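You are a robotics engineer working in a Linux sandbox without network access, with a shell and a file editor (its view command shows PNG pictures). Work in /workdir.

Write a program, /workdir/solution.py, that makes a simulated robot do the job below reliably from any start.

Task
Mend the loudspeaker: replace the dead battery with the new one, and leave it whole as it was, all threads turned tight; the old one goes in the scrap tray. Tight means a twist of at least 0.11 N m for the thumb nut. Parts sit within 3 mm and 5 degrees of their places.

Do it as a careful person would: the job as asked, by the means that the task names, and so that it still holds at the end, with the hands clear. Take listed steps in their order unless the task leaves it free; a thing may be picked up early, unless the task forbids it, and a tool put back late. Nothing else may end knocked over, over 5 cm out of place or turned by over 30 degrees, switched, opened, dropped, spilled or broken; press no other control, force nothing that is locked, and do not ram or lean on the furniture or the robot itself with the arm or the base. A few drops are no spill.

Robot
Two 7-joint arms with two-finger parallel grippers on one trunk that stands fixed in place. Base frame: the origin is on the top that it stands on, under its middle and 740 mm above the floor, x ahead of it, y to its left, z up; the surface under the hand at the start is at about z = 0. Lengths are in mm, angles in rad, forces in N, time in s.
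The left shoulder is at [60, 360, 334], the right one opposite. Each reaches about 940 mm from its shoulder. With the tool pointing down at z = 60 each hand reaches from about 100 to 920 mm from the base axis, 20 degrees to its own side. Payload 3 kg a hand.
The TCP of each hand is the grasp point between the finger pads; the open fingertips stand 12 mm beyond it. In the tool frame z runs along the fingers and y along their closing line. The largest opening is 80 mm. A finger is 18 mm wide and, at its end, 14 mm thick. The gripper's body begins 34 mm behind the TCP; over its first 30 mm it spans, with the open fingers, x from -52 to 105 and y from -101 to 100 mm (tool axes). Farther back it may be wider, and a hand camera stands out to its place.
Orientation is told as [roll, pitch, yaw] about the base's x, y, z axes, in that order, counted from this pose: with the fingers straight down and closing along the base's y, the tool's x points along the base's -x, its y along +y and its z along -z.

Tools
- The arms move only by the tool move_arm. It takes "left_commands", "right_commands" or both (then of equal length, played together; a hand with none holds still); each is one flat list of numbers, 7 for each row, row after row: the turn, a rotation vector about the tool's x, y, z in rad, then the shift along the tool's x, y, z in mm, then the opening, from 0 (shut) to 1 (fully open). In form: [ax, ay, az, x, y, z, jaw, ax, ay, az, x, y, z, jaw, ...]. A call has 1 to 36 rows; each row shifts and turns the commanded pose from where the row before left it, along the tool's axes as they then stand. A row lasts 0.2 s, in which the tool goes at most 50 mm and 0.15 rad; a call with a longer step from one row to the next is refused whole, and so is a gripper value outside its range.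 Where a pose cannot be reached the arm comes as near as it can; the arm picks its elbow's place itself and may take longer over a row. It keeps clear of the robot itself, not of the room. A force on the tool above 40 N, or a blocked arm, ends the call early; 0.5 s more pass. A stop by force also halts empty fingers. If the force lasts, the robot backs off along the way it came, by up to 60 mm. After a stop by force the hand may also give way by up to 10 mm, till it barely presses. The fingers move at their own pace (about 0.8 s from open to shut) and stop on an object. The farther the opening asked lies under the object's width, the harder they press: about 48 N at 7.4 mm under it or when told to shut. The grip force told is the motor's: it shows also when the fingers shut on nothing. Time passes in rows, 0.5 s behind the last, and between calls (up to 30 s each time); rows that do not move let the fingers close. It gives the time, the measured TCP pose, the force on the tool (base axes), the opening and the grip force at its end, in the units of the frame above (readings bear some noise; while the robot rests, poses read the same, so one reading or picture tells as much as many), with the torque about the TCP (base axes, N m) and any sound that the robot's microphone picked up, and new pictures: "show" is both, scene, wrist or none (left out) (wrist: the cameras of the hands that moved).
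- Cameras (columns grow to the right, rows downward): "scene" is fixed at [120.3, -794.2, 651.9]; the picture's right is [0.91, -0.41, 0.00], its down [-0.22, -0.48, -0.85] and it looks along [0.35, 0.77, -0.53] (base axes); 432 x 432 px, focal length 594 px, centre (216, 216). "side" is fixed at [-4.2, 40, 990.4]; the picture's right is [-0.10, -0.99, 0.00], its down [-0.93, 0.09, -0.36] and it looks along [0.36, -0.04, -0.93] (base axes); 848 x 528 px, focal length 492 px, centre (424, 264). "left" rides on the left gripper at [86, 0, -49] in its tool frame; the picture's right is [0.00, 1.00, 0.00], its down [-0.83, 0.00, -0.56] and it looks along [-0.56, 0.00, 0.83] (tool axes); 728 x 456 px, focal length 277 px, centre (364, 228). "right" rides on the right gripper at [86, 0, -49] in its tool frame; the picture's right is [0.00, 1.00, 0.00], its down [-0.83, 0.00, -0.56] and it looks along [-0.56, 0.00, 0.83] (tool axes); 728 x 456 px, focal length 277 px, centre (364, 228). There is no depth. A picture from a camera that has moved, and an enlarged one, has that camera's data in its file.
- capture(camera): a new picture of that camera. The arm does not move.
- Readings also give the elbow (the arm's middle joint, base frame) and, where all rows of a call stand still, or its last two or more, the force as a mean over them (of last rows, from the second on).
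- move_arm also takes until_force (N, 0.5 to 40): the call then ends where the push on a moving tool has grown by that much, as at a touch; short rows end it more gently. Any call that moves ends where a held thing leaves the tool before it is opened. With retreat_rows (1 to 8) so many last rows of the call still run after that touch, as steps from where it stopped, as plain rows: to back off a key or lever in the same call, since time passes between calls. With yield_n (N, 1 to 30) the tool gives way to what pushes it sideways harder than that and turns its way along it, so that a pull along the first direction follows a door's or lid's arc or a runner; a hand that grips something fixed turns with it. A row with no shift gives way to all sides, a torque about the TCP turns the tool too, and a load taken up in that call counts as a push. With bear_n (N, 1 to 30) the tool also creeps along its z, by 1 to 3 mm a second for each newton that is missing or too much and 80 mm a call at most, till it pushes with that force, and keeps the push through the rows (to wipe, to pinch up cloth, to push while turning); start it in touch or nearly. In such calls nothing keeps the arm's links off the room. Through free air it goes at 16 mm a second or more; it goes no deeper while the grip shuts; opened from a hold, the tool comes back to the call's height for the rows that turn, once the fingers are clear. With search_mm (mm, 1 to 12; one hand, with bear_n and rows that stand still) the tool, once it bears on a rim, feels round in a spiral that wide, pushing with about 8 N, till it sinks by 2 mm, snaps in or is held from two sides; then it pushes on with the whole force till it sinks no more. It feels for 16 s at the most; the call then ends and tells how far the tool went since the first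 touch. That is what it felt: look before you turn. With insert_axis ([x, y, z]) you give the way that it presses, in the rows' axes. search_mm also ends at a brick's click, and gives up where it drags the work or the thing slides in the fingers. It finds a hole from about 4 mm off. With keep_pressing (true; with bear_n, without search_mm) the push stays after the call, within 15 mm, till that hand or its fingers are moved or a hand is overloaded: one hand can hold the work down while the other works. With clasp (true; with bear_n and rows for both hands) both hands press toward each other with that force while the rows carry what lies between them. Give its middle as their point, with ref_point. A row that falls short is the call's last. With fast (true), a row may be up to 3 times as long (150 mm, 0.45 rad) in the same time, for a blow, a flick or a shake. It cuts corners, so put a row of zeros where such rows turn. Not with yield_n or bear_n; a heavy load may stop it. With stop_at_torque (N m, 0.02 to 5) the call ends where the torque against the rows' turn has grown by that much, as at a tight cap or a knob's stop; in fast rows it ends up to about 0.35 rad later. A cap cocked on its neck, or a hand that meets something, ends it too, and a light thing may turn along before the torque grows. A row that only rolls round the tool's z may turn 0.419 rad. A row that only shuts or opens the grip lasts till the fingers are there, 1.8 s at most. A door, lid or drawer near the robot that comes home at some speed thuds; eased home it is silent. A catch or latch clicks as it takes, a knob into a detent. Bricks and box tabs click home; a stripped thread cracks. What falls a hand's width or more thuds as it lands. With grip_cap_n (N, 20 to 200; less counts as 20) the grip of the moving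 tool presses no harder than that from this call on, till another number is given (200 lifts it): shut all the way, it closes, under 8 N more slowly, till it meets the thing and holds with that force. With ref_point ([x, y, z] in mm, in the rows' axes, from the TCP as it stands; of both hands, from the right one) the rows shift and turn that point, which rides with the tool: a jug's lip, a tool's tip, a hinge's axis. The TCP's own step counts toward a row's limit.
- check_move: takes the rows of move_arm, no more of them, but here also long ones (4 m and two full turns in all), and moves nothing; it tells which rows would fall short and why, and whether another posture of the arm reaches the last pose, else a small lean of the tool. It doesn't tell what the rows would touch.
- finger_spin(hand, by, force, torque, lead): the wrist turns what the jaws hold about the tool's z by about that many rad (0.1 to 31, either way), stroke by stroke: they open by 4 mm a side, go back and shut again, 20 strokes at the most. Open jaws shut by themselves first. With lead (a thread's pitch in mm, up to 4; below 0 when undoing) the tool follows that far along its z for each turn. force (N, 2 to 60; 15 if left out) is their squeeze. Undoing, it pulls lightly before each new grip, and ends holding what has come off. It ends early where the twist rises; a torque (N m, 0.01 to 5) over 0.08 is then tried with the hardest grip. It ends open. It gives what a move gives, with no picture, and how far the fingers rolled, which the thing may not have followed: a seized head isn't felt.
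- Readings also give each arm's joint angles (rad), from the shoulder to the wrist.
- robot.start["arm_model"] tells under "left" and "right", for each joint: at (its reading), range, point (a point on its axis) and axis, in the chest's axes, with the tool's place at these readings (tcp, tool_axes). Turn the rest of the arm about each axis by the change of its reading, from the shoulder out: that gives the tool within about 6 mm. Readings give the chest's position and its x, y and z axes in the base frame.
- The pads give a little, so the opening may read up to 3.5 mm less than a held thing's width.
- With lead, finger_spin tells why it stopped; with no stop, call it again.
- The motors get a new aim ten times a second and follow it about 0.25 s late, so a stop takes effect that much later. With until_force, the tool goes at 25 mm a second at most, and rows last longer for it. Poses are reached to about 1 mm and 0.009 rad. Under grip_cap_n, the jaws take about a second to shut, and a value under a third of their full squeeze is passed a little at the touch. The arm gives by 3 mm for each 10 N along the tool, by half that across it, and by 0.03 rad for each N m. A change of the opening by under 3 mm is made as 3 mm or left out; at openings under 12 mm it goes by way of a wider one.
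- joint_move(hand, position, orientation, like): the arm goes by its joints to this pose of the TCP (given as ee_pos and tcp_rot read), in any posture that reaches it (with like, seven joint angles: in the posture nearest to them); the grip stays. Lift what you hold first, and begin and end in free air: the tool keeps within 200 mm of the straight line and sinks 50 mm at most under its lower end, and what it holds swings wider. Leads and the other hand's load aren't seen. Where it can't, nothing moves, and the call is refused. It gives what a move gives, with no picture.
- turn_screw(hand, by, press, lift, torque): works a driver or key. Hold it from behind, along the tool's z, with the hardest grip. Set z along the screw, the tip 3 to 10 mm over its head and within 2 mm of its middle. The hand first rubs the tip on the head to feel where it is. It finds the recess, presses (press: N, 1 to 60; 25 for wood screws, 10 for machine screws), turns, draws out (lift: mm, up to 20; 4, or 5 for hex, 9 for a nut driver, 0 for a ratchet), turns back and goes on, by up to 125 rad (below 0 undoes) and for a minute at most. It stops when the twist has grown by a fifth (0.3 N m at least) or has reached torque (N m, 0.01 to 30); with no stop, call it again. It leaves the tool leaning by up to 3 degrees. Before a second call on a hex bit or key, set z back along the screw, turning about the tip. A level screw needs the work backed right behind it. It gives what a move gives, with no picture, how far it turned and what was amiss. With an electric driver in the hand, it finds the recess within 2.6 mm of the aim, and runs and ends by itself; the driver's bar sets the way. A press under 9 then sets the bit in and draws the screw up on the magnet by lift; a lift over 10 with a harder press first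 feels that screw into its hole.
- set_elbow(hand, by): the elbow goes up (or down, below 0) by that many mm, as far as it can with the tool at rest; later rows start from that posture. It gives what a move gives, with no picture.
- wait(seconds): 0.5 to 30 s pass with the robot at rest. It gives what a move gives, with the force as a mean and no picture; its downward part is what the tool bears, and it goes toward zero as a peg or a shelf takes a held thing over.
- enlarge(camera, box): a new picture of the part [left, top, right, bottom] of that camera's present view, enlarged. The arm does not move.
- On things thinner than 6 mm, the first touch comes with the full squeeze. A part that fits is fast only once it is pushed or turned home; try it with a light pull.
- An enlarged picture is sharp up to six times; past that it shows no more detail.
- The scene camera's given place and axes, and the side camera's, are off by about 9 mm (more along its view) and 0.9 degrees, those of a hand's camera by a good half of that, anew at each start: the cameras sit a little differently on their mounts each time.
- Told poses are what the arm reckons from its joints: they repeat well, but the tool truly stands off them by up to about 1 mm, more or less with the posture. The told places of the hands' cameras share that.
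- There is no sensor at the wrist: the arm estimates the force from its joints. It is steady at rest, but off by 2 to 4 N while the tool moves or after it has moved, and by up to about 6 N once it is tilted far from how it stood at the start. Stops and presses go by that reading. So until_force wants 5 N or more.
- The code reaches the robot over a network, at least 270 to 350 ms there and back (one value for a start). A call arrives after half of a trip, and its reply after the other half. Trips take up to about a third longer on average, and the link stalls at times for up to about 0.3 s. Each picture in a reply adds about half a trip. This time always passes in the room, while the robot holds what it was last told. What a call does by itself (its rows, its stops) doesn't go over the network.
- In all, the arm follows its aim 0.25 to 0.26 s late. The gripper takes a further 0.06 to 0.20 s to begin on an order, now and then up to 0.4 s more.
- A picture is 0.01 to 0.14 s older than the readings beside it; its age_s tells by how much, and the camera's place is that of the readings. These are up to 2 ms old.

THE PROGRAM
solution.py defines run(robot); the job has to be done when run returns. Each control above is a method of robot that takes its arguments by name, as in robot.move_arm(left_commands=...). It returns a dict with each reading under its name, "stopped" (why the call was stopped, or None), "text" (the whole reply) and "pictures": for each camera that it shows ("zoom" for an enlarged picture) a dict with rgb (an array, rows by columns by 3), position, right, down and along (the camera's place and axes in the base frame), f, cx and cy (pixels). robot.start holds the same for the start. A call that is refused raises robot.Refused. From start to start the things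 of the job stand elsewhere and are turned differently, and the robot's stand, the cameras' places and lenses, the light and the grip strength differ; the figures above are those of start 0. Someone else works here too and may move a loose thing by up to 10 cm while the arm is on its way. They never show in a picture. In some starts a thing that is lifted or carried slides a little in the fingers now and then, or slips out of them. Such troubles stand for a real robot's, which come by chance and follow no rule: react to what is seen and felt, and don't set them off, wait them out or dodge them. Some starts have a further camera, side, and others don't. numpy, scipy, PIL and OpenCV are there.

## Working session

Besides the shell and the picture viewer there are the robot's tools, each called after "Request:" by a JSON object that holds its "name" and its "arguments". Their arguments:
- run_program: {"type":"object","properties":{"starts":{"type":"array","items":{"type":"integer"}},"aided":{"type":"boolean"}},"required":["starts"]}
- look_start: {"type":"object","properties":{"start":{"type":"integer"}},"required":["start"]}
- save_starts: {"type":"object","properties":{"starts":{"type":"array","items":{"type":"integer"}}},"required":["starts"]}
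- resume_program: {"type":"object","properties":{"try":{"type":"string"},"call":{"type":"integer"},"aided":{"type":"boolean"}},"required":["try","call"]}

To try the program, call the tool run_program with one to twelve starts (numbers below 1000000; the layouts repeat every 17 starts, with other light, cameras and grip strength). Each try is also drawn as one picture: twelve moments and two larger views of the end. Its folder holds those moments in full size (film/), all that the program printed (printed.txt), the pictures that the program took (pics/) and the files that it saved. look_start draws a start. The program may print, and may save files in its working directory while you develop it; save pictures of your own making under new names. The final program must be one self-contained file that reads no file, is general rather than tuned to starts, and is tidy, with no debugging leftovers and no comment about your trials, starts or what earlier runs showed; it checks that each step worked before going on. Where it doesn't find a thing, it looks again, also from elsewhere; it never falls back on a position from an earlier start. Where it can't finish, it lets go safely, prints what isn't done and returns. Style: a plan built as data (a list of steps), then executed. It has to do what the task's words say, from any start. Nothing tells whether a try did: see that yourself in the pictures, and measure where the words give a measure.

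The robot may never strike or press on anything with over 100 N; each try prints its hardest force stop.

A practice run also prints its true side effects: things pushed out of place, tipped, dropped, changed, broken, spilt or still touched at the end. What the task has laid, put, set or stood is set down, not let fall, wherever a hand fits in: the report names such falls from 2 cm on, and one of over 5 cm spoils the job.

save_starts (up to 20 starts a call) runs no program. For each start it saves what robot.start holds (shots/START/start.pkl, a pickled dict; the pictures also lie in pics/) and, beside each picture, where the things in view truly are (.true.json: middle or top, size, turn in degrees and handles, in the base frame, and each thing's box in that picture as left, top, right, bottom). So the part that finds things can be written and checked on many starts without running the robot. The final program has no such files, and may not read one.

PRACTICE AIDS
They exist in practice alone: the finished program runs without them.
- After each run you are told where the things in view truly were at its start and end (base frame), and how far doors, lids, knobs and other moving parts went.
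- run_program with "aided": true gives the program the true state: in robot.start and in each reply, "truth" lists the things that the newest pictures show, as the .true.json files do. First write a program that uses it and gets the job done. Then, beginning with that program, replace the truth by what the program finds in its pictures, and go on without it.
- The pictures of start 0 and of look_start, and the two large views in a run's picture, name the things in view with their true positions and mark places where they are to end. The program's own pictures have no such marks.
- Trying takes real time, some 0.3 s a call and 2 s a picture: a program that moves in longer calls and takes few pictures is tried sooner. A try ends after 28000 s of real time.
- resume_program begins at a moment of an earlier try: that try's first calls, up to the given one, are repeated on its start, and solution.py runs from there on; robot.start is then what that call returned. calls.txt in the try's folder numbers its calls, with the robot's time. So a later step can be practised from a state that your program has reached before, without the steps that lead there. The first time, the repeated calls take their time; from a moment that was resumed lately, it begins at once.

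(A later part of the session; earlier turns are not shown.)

Request:
{"name": "run_program", "arguments": {"starts": [102,103,108,114,115,116,117,118,119,120,121,122], "aided": true}}

```text
start 102: the program ran to its end; ended at 908 s after 253 calls; force stops 0; side effects: none; picture: runs/075_start102/film.png
truly, at the start (base frame, mm): new battery middle [201.0, -104.0, 5.0], turned -62.0 degrees; grille cover middle [318.0, 30.0, 40.0], turned -90.0 degrees; scrap tray top [366.0, -155.0, 4.0], turned -103.0 degrees; leaflet middle [586.0, -17.0, 133.0], turned -95.0 degrees; power bank sleeve middle [468.0, -425.0, 41.0], turned -90.0 degrees; scrap tray middle [366.0, -155.0, 12.0], turned 77.0 degrees; upper cell spacer middle [403.0, -490.0, 12.0], turned -90.0 degrees; round cell middle [258.0, -380.0, 36.0], turned -90.0 degrees; speaker back shell middle [318.0, 30.0, 28.0], turned -90.0 degrees; round cell middle [258.0, -414.0, 36.0], turned -90.0 degrees; lower cell spacer middle [338.0, -490.0, 7.0], turned -90.0 degrees; round cell middle [258.0, -448.0, 36.0], turned -90.0 degrees; round cell middle [258.0, -482.0, 36.0], turned -90.0 degrees; round cell middle [258.0, -516.0, 36.0], turned -90.0 degrees; usb module middle [408.0, -605.0, 6.0], turned -90.0 degrees
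truly, at the end (base frame, mm): new battery middle [318.0, 29.0, 23.0], turned -90.0 degrees; grille cover middle [318.0, 30.0, 40.0], turned -90.0 degrees; dead battery middle [367.0, -154.0, 9.0], turned -43.0 degrees; scrap tray top [366.0, -155.0, 4.0], turned -103.0 degrees; speaker back shell middle [318.0, 30.0, 28.0], turned -90.0 degrees; scrap tray middle [366.0, -155.0, 12.0], turned 77.0 degrees; leaflet middle [586.0, -17.0, 133.0], turned -95.0 degrees
While DROPPING board (318.4 30.1 67.0 | -89.2 t0.4)
While trying to take out the board: the board slipped out of the fingers.
While trying to put in the new battery: a pose was out of reach.
While trying to put in the new battery: a pose was out of reach.
While DROPPING new battery (220.0 185.0 73.0 | -89.9 t0.0)
While trying to put in the new battery: the new battery slipped out of the fingers.
While DROPPING left nut (362.9 171.0 72.6 | -99.8 t0.1)
While trying to screw the left nut tight: the left nut slipped out of the fingers.
The loudspeaker is mended. cpu 39

start 103: the program ran to its end; ended at 894 s after 242 calls; force stops 0; side effects: none; picture: runs/075_start103/film.png
truly, at the start (base frame, mm): new battery middle [153.0, 117.0, 5.0], turned -145.0 degrees; grille cover middle [268.0, 80.0, 40.0], turned -90.0 degrees; scrap tray top [216.0, -171.0, 4.0], turned 133.0 degrees; leaflet middle [509.0, 50.0, 133.0], turned -84.0 degrees; power bank sleeve middle [418.0, -375.0, 41.0], turned -90.0 degrees; upper cell spacer middle [353.0, -440.0, 12.0], turned -90.0 degrees; scrap tray middle [216.0, -171.0, 12.0], turned -47.0 degrees; round cell middle [208.0, -330.0, 36.0], turned -90.0 degrees; speaker back shell middle [268.0, 80.0, 28.0], turned -90.0 degrees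; round cell middle [208.0, -364.0, 36.0], turned -90.0 degrees; lower cell spacer middle [288.0, -440.0, 7.0], turned -90.0 degrees
truly, at the end (base frame, mm): new battery middle [268.0, 79.0, 23.0], turned -90.0 degrees; grille cover middle [268.0, 80.0, 40.0], turned -90.0 degrees; dead battery middle [216.0, -168.0, 9.0], turned -137.0 degrees; scrap tray top [216.0, -171.0, 4.0], turned 133.0 degrees; leaflet middle [509.0, 50.0, 133.0], turned -84.0 degrees; speaker back shell middle [268.0, 80.0, 28.0], turned -90.0 degrees; scrap tray middle [216.0, -171.0, 12.0], turned -47.0 degrees
While DROPPING driver plate (340.0 -55.0 73.0 | -179.9 t0.0)
While trying to take out the driver plate: the driver plate slipped out of the fingers.
While DROPPING cover (268.9 79.7 96.5 | -89.7 t0.0)
While trying to clip the cover on: the cover slipped out of the fingers.
While DROPPING cover (292.0 266.7 97.0 | -89.8 t0.1)
While trying to clip the cover on: the cover slipped out of the fingers.
The loudspeaker is mended. cpu 48

start 108: the program ran to its end; ended at 1072 s after 298 calls; force stops 0; side effects: none; picture: runs/075_start108/film.png
truly, at the start (base frame, mm): new battery middle [353.0, 155.0, 5.0], turned 175.0 degrees; grille cover middle [268.0, 130.0, 40.0], turned -90.0 degrees; scrap tray top [257.0, -97.0, 4.0], turned -104.0 degrees; leaflet middle [535.0, 140.0, 133.0], turned -93.0 degrees; power bank sleeve middle [418.0, -325.0, 41.0], turned -90.0 degrees; scrap tray middle [257.0, -97.0, 12.0], turned 76.0 degrees
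truly, at the end (base frame, mm): new battery middle [268.0, 130.0, 23.0], turned -89.0 degrees; grille cover middle [268.0, 130.0, 40.0], turned -90.0 degrees; dead battery middle [258.0, -96.0, 9.0], turned -104.0 degrees; scrap tray top [257.0, -97.0, 4.0], turned -104.0 degrees; speaker back shell middle [268.0, 130.0, 28.0], turned -90.0 degrees; scrap tray middle [257.0, -97.0, 12.0], turned 76.0 degrees; leaflet middle [535.0, 140.0, 133.0], turned -93.0 degrees
While DROPPING board (326.3 210.3 67.0 | -90.2 t0.1)
While trying to take out the board: the board slipped out of the fingers.
While DROPPING new battery (285.7 99.1 65.4 | -112.6 t0.1)
While trying to put in the new battery: the new battery slipped out of the fingers.
While DROPPING new battery (293.1 82.8 73.0 | -116.3 t4.2)
While trying to put in the new battery: the new battery slipped out of the fingers.
While trying to put in the new battery: the new battery slipped out of the fingers.
The loudspeaker is mended. cpu 52

start 114: the program ran to its end; ended at 1088 s after 293 calls; force stops 0; side effects: none; picture: runs/075_start114/film.png
truly, at the start (base frame, mm): new battery middle [181.0, 147.0, 5.0], turned -159.0 degrees; grille cover middle [318.0, 180.0, 40.0], turned -90.0 degrees; scrap tray top [273.0, -95.0, 4.0], turned -172.0 degrees; leaflet middle [512.0, 181.0, 133.0], turned -98.0 degrees; power bank sleeve middle [468.0, -275.0, 41.0], turned -90.0 degrees; scrap tray middle [273.0, -95.0, 12.0], turned 8.0 degrees; speaker back shell middle [318.0, 180.0, 28.0], turned -90.0 degrees; round cell middle [258.0, -230.0, 36.0], turned -90.0 degrees
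truly, at the end (base frame, mm): new battery middle [318.0, 179.0, 23.0], turned -89.0 degrees; grille cover middle [318.0, 180.0, 40.0], turned -90.0 degrees; dead battery middle [273.0, -95.0, 9.0], turned -52.0 degrees; scrap tray top [273.0, -95.0, 4.0], turned -172.0 degrees; leaflet middle [512.0, 181.0, 133.0], turned -98.0 degrees; speaker back shell middle [318.0, 180.0, 28.0], turned -90.0 degrees; scrap tray middle [273.0, -95.0, 12.0], turned 8.0 degrees
While trying to take out the driver plate: the driver plate slipped out of the fingers.
While DROPPING right nut (217.2 29.5 73.6 | -75.8 t0.2)
While trying to screw the right nut tight: the right nut slipped out of the fingers.
While DROPPING right nut (230.6 42.6 73.4 | -92.1 t0.2)
While trying to screw the right nut tight: the right nut slipped out of the fingers.
While DROPPING right nut (317.8 121.6 73.2 | 56.5 t0.0)
While trying to screw the right nut tight: the right nut slipped out of the fingers.
The loudspeaker is mended. cpu 49

start 115: the program ran to its end; ended at 862 s after 236 calls; force stops 0; side effects: none; picture: runs/075_start115/film.png
truly, at the start (base frame, mm): new battery middle [270.0, -116.0, 5.0], turned -110.0 degrees; grille cover middle [318.0, 130.0, 40.0], turned -90.0 degrees; scrap tray top [431.0, -51.0, 4.0], turned 74.0 degrees; leaflet middle [625.0, 15.0, 133.0], turned -89.0 degrees; scrap tray middle [431.0, -51.0, 12.0], turned -106.0 degrees; power bank sleeve middle [468.0, -325.0, 41.0], turned -90.0 degrees; upper cell spacer middle [403.0, -390.0, 12.0], turned -90.0 degrees; speaker back shell middle [318.0, 130.0, 28.0], turned -90.0 degrees
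truly, at the end (base frame, mm): new battery middle [319.0, 130.0, 23.0], turned -90.0 degrees; grille cover middle [318.0, 130.0, 40.0], turned -90.0 degrees; dead battery middle [432.0, -49.0, 9.0], turned -166.0 degrees; scrap tray top [431.0, -51.0, 4.0], turned 74.0 degrees; speaker back shell middle [318.0, 130.0, 28.0], turned -90.0 degrees; scrap tray middle [431.0, -51.0, 12.0], turned -106.0 degrees; leaflet middle [625.0, 15.0, 133.0], turned -89.0 degrees
While DROPPING cover (318.9 129.1 91.0 | -90.1 t0.2)
While trying to take off the cover: the cover slipped out of the fingers.
While DROPPING right nut (390.8 238.9 73.0 | -90.4 t0.0)
While trying to unscrew the right nut: the right nut slipped out of the fingers.
While DROPPING driver plate (324.4 312.2 73.0 | -90.2 t0.0)
While trying to take out the driver plate: the driver plate slipped out of the fingers.
The loudspeaker is mended. cpu 43

start 116: the program ran to its end; ended at 1029 s after 278 calls; force stops 0; side effects: none; picture: runs/075_start116/film.png
truly, at the start (base frame, mm): new battery middle [154.0, -5.0, 5.0], turned 170.0 degrees; grille cover middle [268.0, 80.0, 40.0], turned -90.0 degrees; scrap tray top [327.0, -200.0, 4.0], turned 121.0 degrees; leaflet middle [500.0, 153.0, 133.0], turned -69.0 degrees; power bank sleeve middle [418.0, -375.0, 41.0], turned -90.0 degrees; scrap tray middle [327.0, -200.0, 12.0], turned -59.0 degrees; upper cell spacer middle [353.0, -440.0, 12.0], turned -90.0 degrees; round cell middle [208.0, -330.0, 36.0], turned -90.0 degrees; round cell middle [208.0, -364.0, 36.0], turned -90.0 degrees; lower cell spacer middle [288.0, -440.0, 7.0], turned -90.0 degrees
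truly, at the end (base frame, mm): new battery middle [268.0, 80.0, 23.0], turned -90.0 degrees; grille cover middle [268.0, 80.0, 40.0], turned -90.0 degrees; dead battery middle [328.0, -200.0, 9.0], turned -89.0 degrees; scrap tray top [327.0, -200.0, 4.0], turned 121.0 degrees; speaker back shell middle [268.0, 80.0, 28.0], turned -90.0 degrees; leaflet middle [500.0, 153.0, 133.0], turned -69.0 degrees; scrap tray middle [327.0, -200.0, 12.0], turned -59.0 degrees
While DROPPING cover (268.0 54.6 91.0 | -75.1 t0.2)
While trying to take off the cover: the cover slipped out of the fingers.
While trying to put in the new battery: the fingers have no hold on the new battery yet.
While DROPPING new battery (268.4 80.7 41.1 | -90.1 t0.0)
While trying to put in the new battery: the new battery slipped out of the fingers.
While DROPPING new battery (278.1 72.7 70.9 | -97.7 t0.0)
While trying to put in the new battery: the new battery slipped out of the fingers.
The loudspeaker is mended. cpu 46

start 117: the program ran to its end; ended at 920 s after 253 calls; force stops 0; side effects: none; picture: runs/075_start117/film.png
truly, at the start (base frame, mm): new battery middle [242.0, 40.0, 5.0], turned -98.0 degrees; grille cover middle [318.0, 130.0, 40.0], turned -90.0 degrees; scrap tray top [217.0, -89.0, 4.0], turned 121.0 degrees; leaflet middle [536.0, 142.0, 133.0], turned -80.0 degrees; speaker back shell middle [318.0, 130.0, 28.0], turned -90.0 degrees; power bank sleeve middle [468.0, -325.0, 41.0], turned -90.0 degrees; scrap tray middle [217.0, -89.0, 12.0], turned -59.0 degrees; round cell middle [258.0, -280.0, 36.0], turned -90.0 degrees
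truly, at the end (base frame, mm): new battery middle [318.0, 129.0, 23.0], turned -90.0 degrees; grille cover middle [318.0, 130.0, 40.0], turned -90.0 degrees; dead battery middle [217.0, -85.0, 9.0], turned -89.0 degrees; scrap tray top [217.0, -89.0, 4.0], turned 121.0 degrees; leaflet middle [536.0, 142.0, 133.0], turned -80.0 degrees; speaker back shell middle [318.0, 130.0, 28.0], turned -90.0 degrees; scrap tray middle [217.0, -89.0, 12.0], turned -59.0 degrees
While DROPPING left nut (264.5 137.0 73.3 | -127.1 t0.1)
While trying to unscrew the left nut: the left nut slipped out of the fingers.
While DROPPING left nut (318.2 188.6 73.2 | 60.3 t0.0)
While trying to screw the left nut tight: the left nut slipped out of the fingers.
While DROPPING left nut (297.5 321.9 73.0 | -83.4 t2.5)
While trying to screw the left nut tight: the left nut slipped out of the fingers.
The loudspeaker is mended. cpu 36

start 118: the program ran to its end; ended at 989 s after 271 calls; force stops 0; side effects: none; picture: runs/075_start118/film.png
truly, at the start (base frame, mm): new battery middle [398.0, 226.0, 5.0], turned 51.0 degrees; grille cover middle [268.0, 230.0, 40.0], turned -90.0 degrees; scrap tray top [275.0, -2.0, 4.0], turned -111.0 degrees; leaflet middle [549.0, 303.0, 133.0], turned -88.0 degrees; power bank sleeve middle [418.0, -225.0, 41.0], turned -90.0 degrees; scrap tray middle [275.0, -2.0, 12.0], turned 69.0 degrees; speaker back shell middle [268.0, 230.0, 28.0], turned -90.0 degrees; round cell middle [208.0, -180.0, 36.0], turned -90.0 degrees; upper cell spacer middle [353.0, -290.0, 12.0], turned -90.0 degrees
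truly, at the end (base frame, mm): new battery middle [268.0, 229.0, 23.0], turned -89.0 degrees; grille cover middle [268.0, 230.0, 40.0], turned -90.0 degrees; dead battery middle [276.0, -1.0, 9.0], turned -81.0 degrees; scrap tray top [275.0, -2.0, 4.0], turned -111.0 degrees; speaker back shell middle [268.0, 230.0, 28.0], turned -90.0 degrees; scrap tray middle [275.0, -2.0, 12.0], turned 69.0 degrees; leaflet middle [549.0, 303.0, 133.0], turned -88.0 degrees
While DROPPING right nut (328.0 120.5 73.3 | -165.1 t0.0)
While trying to unscrew the right nut: the right nut slipped out of the fingers.
While DROPPING new battery (268.3 230.4 71.3 | -90.3 t0.0)
While trying to put in the new battery: the new battery slipped out of the fingers.
While DROPPING cover (353.7 81.0 96.8 | -90.0 t0.1)
While trying to clip the cover on: the cover slipped out of the fingers.
The loudspeaker is mended. cpu 43

start 119: the program ran to its end; ended at 1245 s after 344 calls; force stops 1, the hardest at 40 N; side effects: none; picture: runs/075_start119/film.png
truly, at the start (base frame, mm): new battery middle [201.0, -104.0, 5.0], turned -62.0 degrees; grille cover middle [318.0, 30.0, 40.0], turned -90.0 degrees; scrap tray top [366.0, -155.0, 4.0], turned -103.0 degrees; leaflet middle [586.0, -17.0, 133.0], turned -95.0 degrees; power bank sleeve middle [468.0, -425.0, 41.0], turned -90.0 degrees; scrap tray middle [366.0, -155.0, 12.0], turned 77.0 degrees; round cell middle [258.0, -380.0, 36.0], turned -90.0 degrees; upper cell spacer middle [403.0, -490.0, 12.0], turned -90.0 degrees; round cell middle [258.0, -414.0, 36.0], turned -90.0 degrees; speaker back shell middle [318.0, 30.0, 28.0], turned -90.0 degrees; lower cell spacer middle [338.0, -490.0, 7.0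], turned -90.0 degrees; usb module middle [408.0, -605.0, 6.0], turned -90.0 degrees
truly, at the end (base frame, mm): new battery middle [318.0, 29.0, 23.0], turned -90.0 degrees; grille cover middle [318.0, 30.0, 40.0], turned -90.0 degrees; dead battery middle [368.0, -155.0, 9.0], turned -163.0 degrees; scrap tray top [366.0, -155.0, 4.0], turned -103.0 degrees; speaker back shell middle [318.0, 30.0, 28.0], turned -90.0 degrees; scrap tray middle [366.0, -155.0, 12.0], turned 77.0 degrees; leaflet middle [586.0, -17.0, 133.0], turned -95.0 degrees
While trying to put in the new battery: a pose was out of reach.
While trying to put in the new battery: a pose was out of reach.
While DROPPING new battery (228.5 121.3 67.7 | -84.7 t3.1)
While trying to put in the new battery: the new battery slipped out of the fingers.
While DROPPING board (317.1 30.5 72.5 | -89.9 t0.0)
While trying to put back the board: the board slipped out of the fingers.
While trying to screw the right nut tight: the arm was stopped: stopped in row 1 (right hand): the force on the tool passed its limit at 40 N (the readings are 
While DROPPING right nut (286.5 129.4 73.8 | -33.6 t0.0)
While trying to screw the right nut tight: the right nut slipped out of the fingers.
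The loudspeaker is mended. cpu 47

start 120: the program ran to its end; ended at 971 s after 248 calls; force stops 1, the hardest at 43 N; side effects: none; picture: runs/075_start120/film.png
truly, at the start (base frame, mm): new battery middle [153.0, 117.0, 5.0], turned -145.0 degrees; grille cover middle [268.0, 80.0, 40.0], turned -90.0 degrees; scrap tray top [216.0, -171.0, 4.0], turned 133.0 degrees; leaflet middle [509.0, 50.0, 133.0], turned -84.0 degrees; power bank sleeve middle [418.0, -375.0, 41.0], turned -90.0 degrees; speaker back shell middle [268.0, 80.0, 28.0], turned -90.0 degrees
truly, at the end (base frame, mm): new battery middle [267.0, 81.0, 23.0], turned -90.0 degrees; amplifier board middle [267.0, 81.0, 34.0], turned -90.0 degrees; driver plate middle [330.0, 89.0, 8.0], turned -97.0 degrees; thumb nut middle [340.0, -175.0, 5.0], turned 54.0 degrees; thumb nut middle [311.0, -115.0, 5.0], turned -10.0 degrees; grille cover middle [296.0, 291.0, 21.0], turned -90.0 degrees; dead battery middle [221.0, -175.0, 9.0], turned -142.0 degrees; scrap tray top [216.0, -171.0, 4.0], turned 133.0 degrees; leaflet middle [509.0, 50.0, 133.0], turned -84.0 degrees; speaker back shell middle [268.0, 80.0, 28.0], turned -90.0 degrees; scrap tray middle [216.0, -171.0, 12.0], turned -47.0 degrees
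While trying to take out the board: the board slipped out of the fingers.
While trying to take out the board: the board slipped out of the fingers.
While DROPPING dead battery (219.7 -169.0 80.4 | -136.6 t5.8)
While trying to put the dead battery in the scrap tray: the dead battery slipped out of the fingers.
While DROPPING driver plate (291.6 35.2 68.3 | -119.3 t0.1)
While trying to put back the driver plate: the driver plate slipped out of the fingers.
While trying to put back the driver plate: the arm was stopped: stopped in row 1 (right hand): the force on the tool passed its limit at 43 N (the readings are 
While trying to put back the driver plate: the fingers met something on their way to the driver plate.
While trying to put back the driver plate: the fingers met something on their way to the driver plate.
While trying to put back the driver plate: the fingers met something on their way to the driver plate.
While trying to put back the driver plate: the fingers met something on their way to the driver plate.
While trying to put back the driver plate: the fingers met something on their way to the driver plate. cpu 90

start 121: the program ran to its end; ended at 877 s after 240 calls; force stops 0; side effects: none; picture: runs/075_start121/film.png
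truly, at the start (base frame, mm): new battery middle [222.0, -42.0, 5.0], turned -56.0 degrees; grille cover middle [318.0, 80.0, 40.0], turned -90.0 degrees; scrap tray top [383.0, -162.0, 4.0], turned 73.0 degrees; leaflet middle [613.0, 176.0, 133.0], turned -96.0 degrees; scrap tray middle [383.0, -162.0, 12.0], turned -107.0 degrees; power bank sleeve middle [468.0, -375.0, 41.0], turned -90.0 degrees; speaker back shell middle [318.0, 80.0, 28.0], turned -90.0 degrees; round cell middle [258.0, -330.0, 36.0], turned -90.0 degrees; upper cell spacer middle [403.0, -440.0, 12.0], turned -90.0 degrees; round cell middle [258.0, -364.0, 36.0], turned -90.0 degrees; lower cell spacer middle [338.0, -440.0, 7.0], turned -90.0 degrees; round cell middle [258.0, -398.0, 36.0], turned -90.0 degrees; round cell middle [258.0, -432.0, 36.0], turned -90.0 degrees
truly, at the end (base frame, mm): new battery middle [318.0, 80.0, 23.0], turned -90.0 degrees; grille cover middle [318.0, 80.0, 40.0], turned -90.0 degrees; dead battery middle [385.0, -162.0, 9.0], turned -78.0 degrees; scrap tray top [383.0, -162.0, 4.0], turned 73.0 degrees; speaker back shell middle [318.0, 80.0, 28.0], turned -90.0 degrees; scrap tray middle [383.0, -162.0, 12.0], turned -107.0 degrees; leaflet middle [613.0, 176.0, 133.0], turned -96.0 degrees
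While DROPPING driver plate (355.0 320.0 73.0 | -89.4 t0.0)
While trying to take out the driver plate: the driver plate slipped out of the fingers.
While DROPPING dead battery (385.0 -162.0 74.1 | -77.7 t0.0)
While trying to put the dead battery in the scrap tray: the dead battery slipped out of the fingers.
While DROPPING driver plate (340.1 224.6 67.8 | -90.4 t0.1)
While trying to put back the driver plate: the driver plate slipped out of the fingers.
The loudspeaker is mended. cpu 50

start 122: the program ran to its end; ended at 892 s after 251 calls; force stops 0; side effects: none; picture: runs/075_start122/film.png
truly, at the start (base frame, mm): new battery middle [352.0, -41.0, 5.0], turned -27.0 degrees; grille cover middle [318.0, 130.0, 40.0], turned -90.0 degrees; scrap tray top [373.0, -181.0, 4.0], turned 103.0 degrees; leaflet middle [583.0, 198.0, 133.0], turned -93.0 degrees; power bank sleeve middle [468.0, -325.0, 41.0], turned -90.0 degrees; scrap tray middle [373.0, -181.0, 12.0], turned -77.0 degrees; upper cell spacer middle [403.0, -390.0, 12.0], turned -90.0 degrees; round cell middle [258.0, -280.0, 36.0], turned -90.0 degrees; round cell middle [258.0, -314.0, 36.0], turned -90.0 degrees; lower cell spacer middle [338.0, -390.0, 7.0], turned -90.0 degrees; round cell middle [258.0, -348.0, 36.0], turned -90.0 degrees; round cell middle [258.0, -382.0, 36.0], turned -90.0 degrees; speaker back shell middle [318.0, 130.0, 28.0], turned -90.0 degrees; round cell middle [258.0, -416.0, 36.0], turned -90.0 degrees; usb module middle [408.0, -505.0, 6.0], turned -90.0 degrees
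truly, at the end (base frame, mm): new battery middle [318.0, 129.0, 23.0], turned -89.0 degrees; grille cover middle [318.0, 130.0, 40.0], turned -90.0 degrees; dead battery middle [376.0, -184.0, 9.0], turned 163.0 degrees; scrap tray top [373.0, -181.0, 4.0], turned 103.0 degrees; speaker back shell middle [318.0, 130.0, 28.0], turned -90.0 degrees; leaflet middle [583.0, 198.0, 133.0], turned -93.0 degrees; scrap tray middle [373.0, -181.0, 12.0], turned -77.0 degrees
While DROPPING board (415.0 125.0 67.0 | -90.2 t0.0)
While trying to take out the board: the board slipped out of the fingers.
While DROPPING board (317.7 129.6 72.0 | -90.0 t0.0)
While trying to put back the board: the board slipped out of the fingers.
While DROPPING board (316.7 129.0 67.0 | -89.1 t1.7)
While trying to put back the board: the board slipped out of the fingers.
The loudspeaker is mended. cpu 38
```

```bash
cd /workdir && cp -r src src_075 && ls && wc -l src/*.py && cat build.sh
```

```text
_e.py
build.sh
dev
ed.py
lg.sh
lst.py
mk.sh
nl.sh
pics
runs
shots
solution.py
src
src_025
src_038
src_039
src_054
src_058
src_067
src_073
src_075
st.sh
start0
v
  120 src/a_geom.py
  142 src/b_fit.py
   95 src/c_parts.py
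  230 src/d_find.py
  149 src/e_arm.py
  511 src/f_hand.py
  315 src/g_job.py
   59 src/z_debug.py
 1621 total
#!/bin/bash
cd /workdir
if [ "$1" = final ]; then cat src/[a-g]_*.py > solution.py; else cat src/[a-g]_*.py src/z_debug.py > solution.py; fi
python -m pyflakes solution.py 2>/dev/null; python -c "import solution" && wc -l solution.py
```

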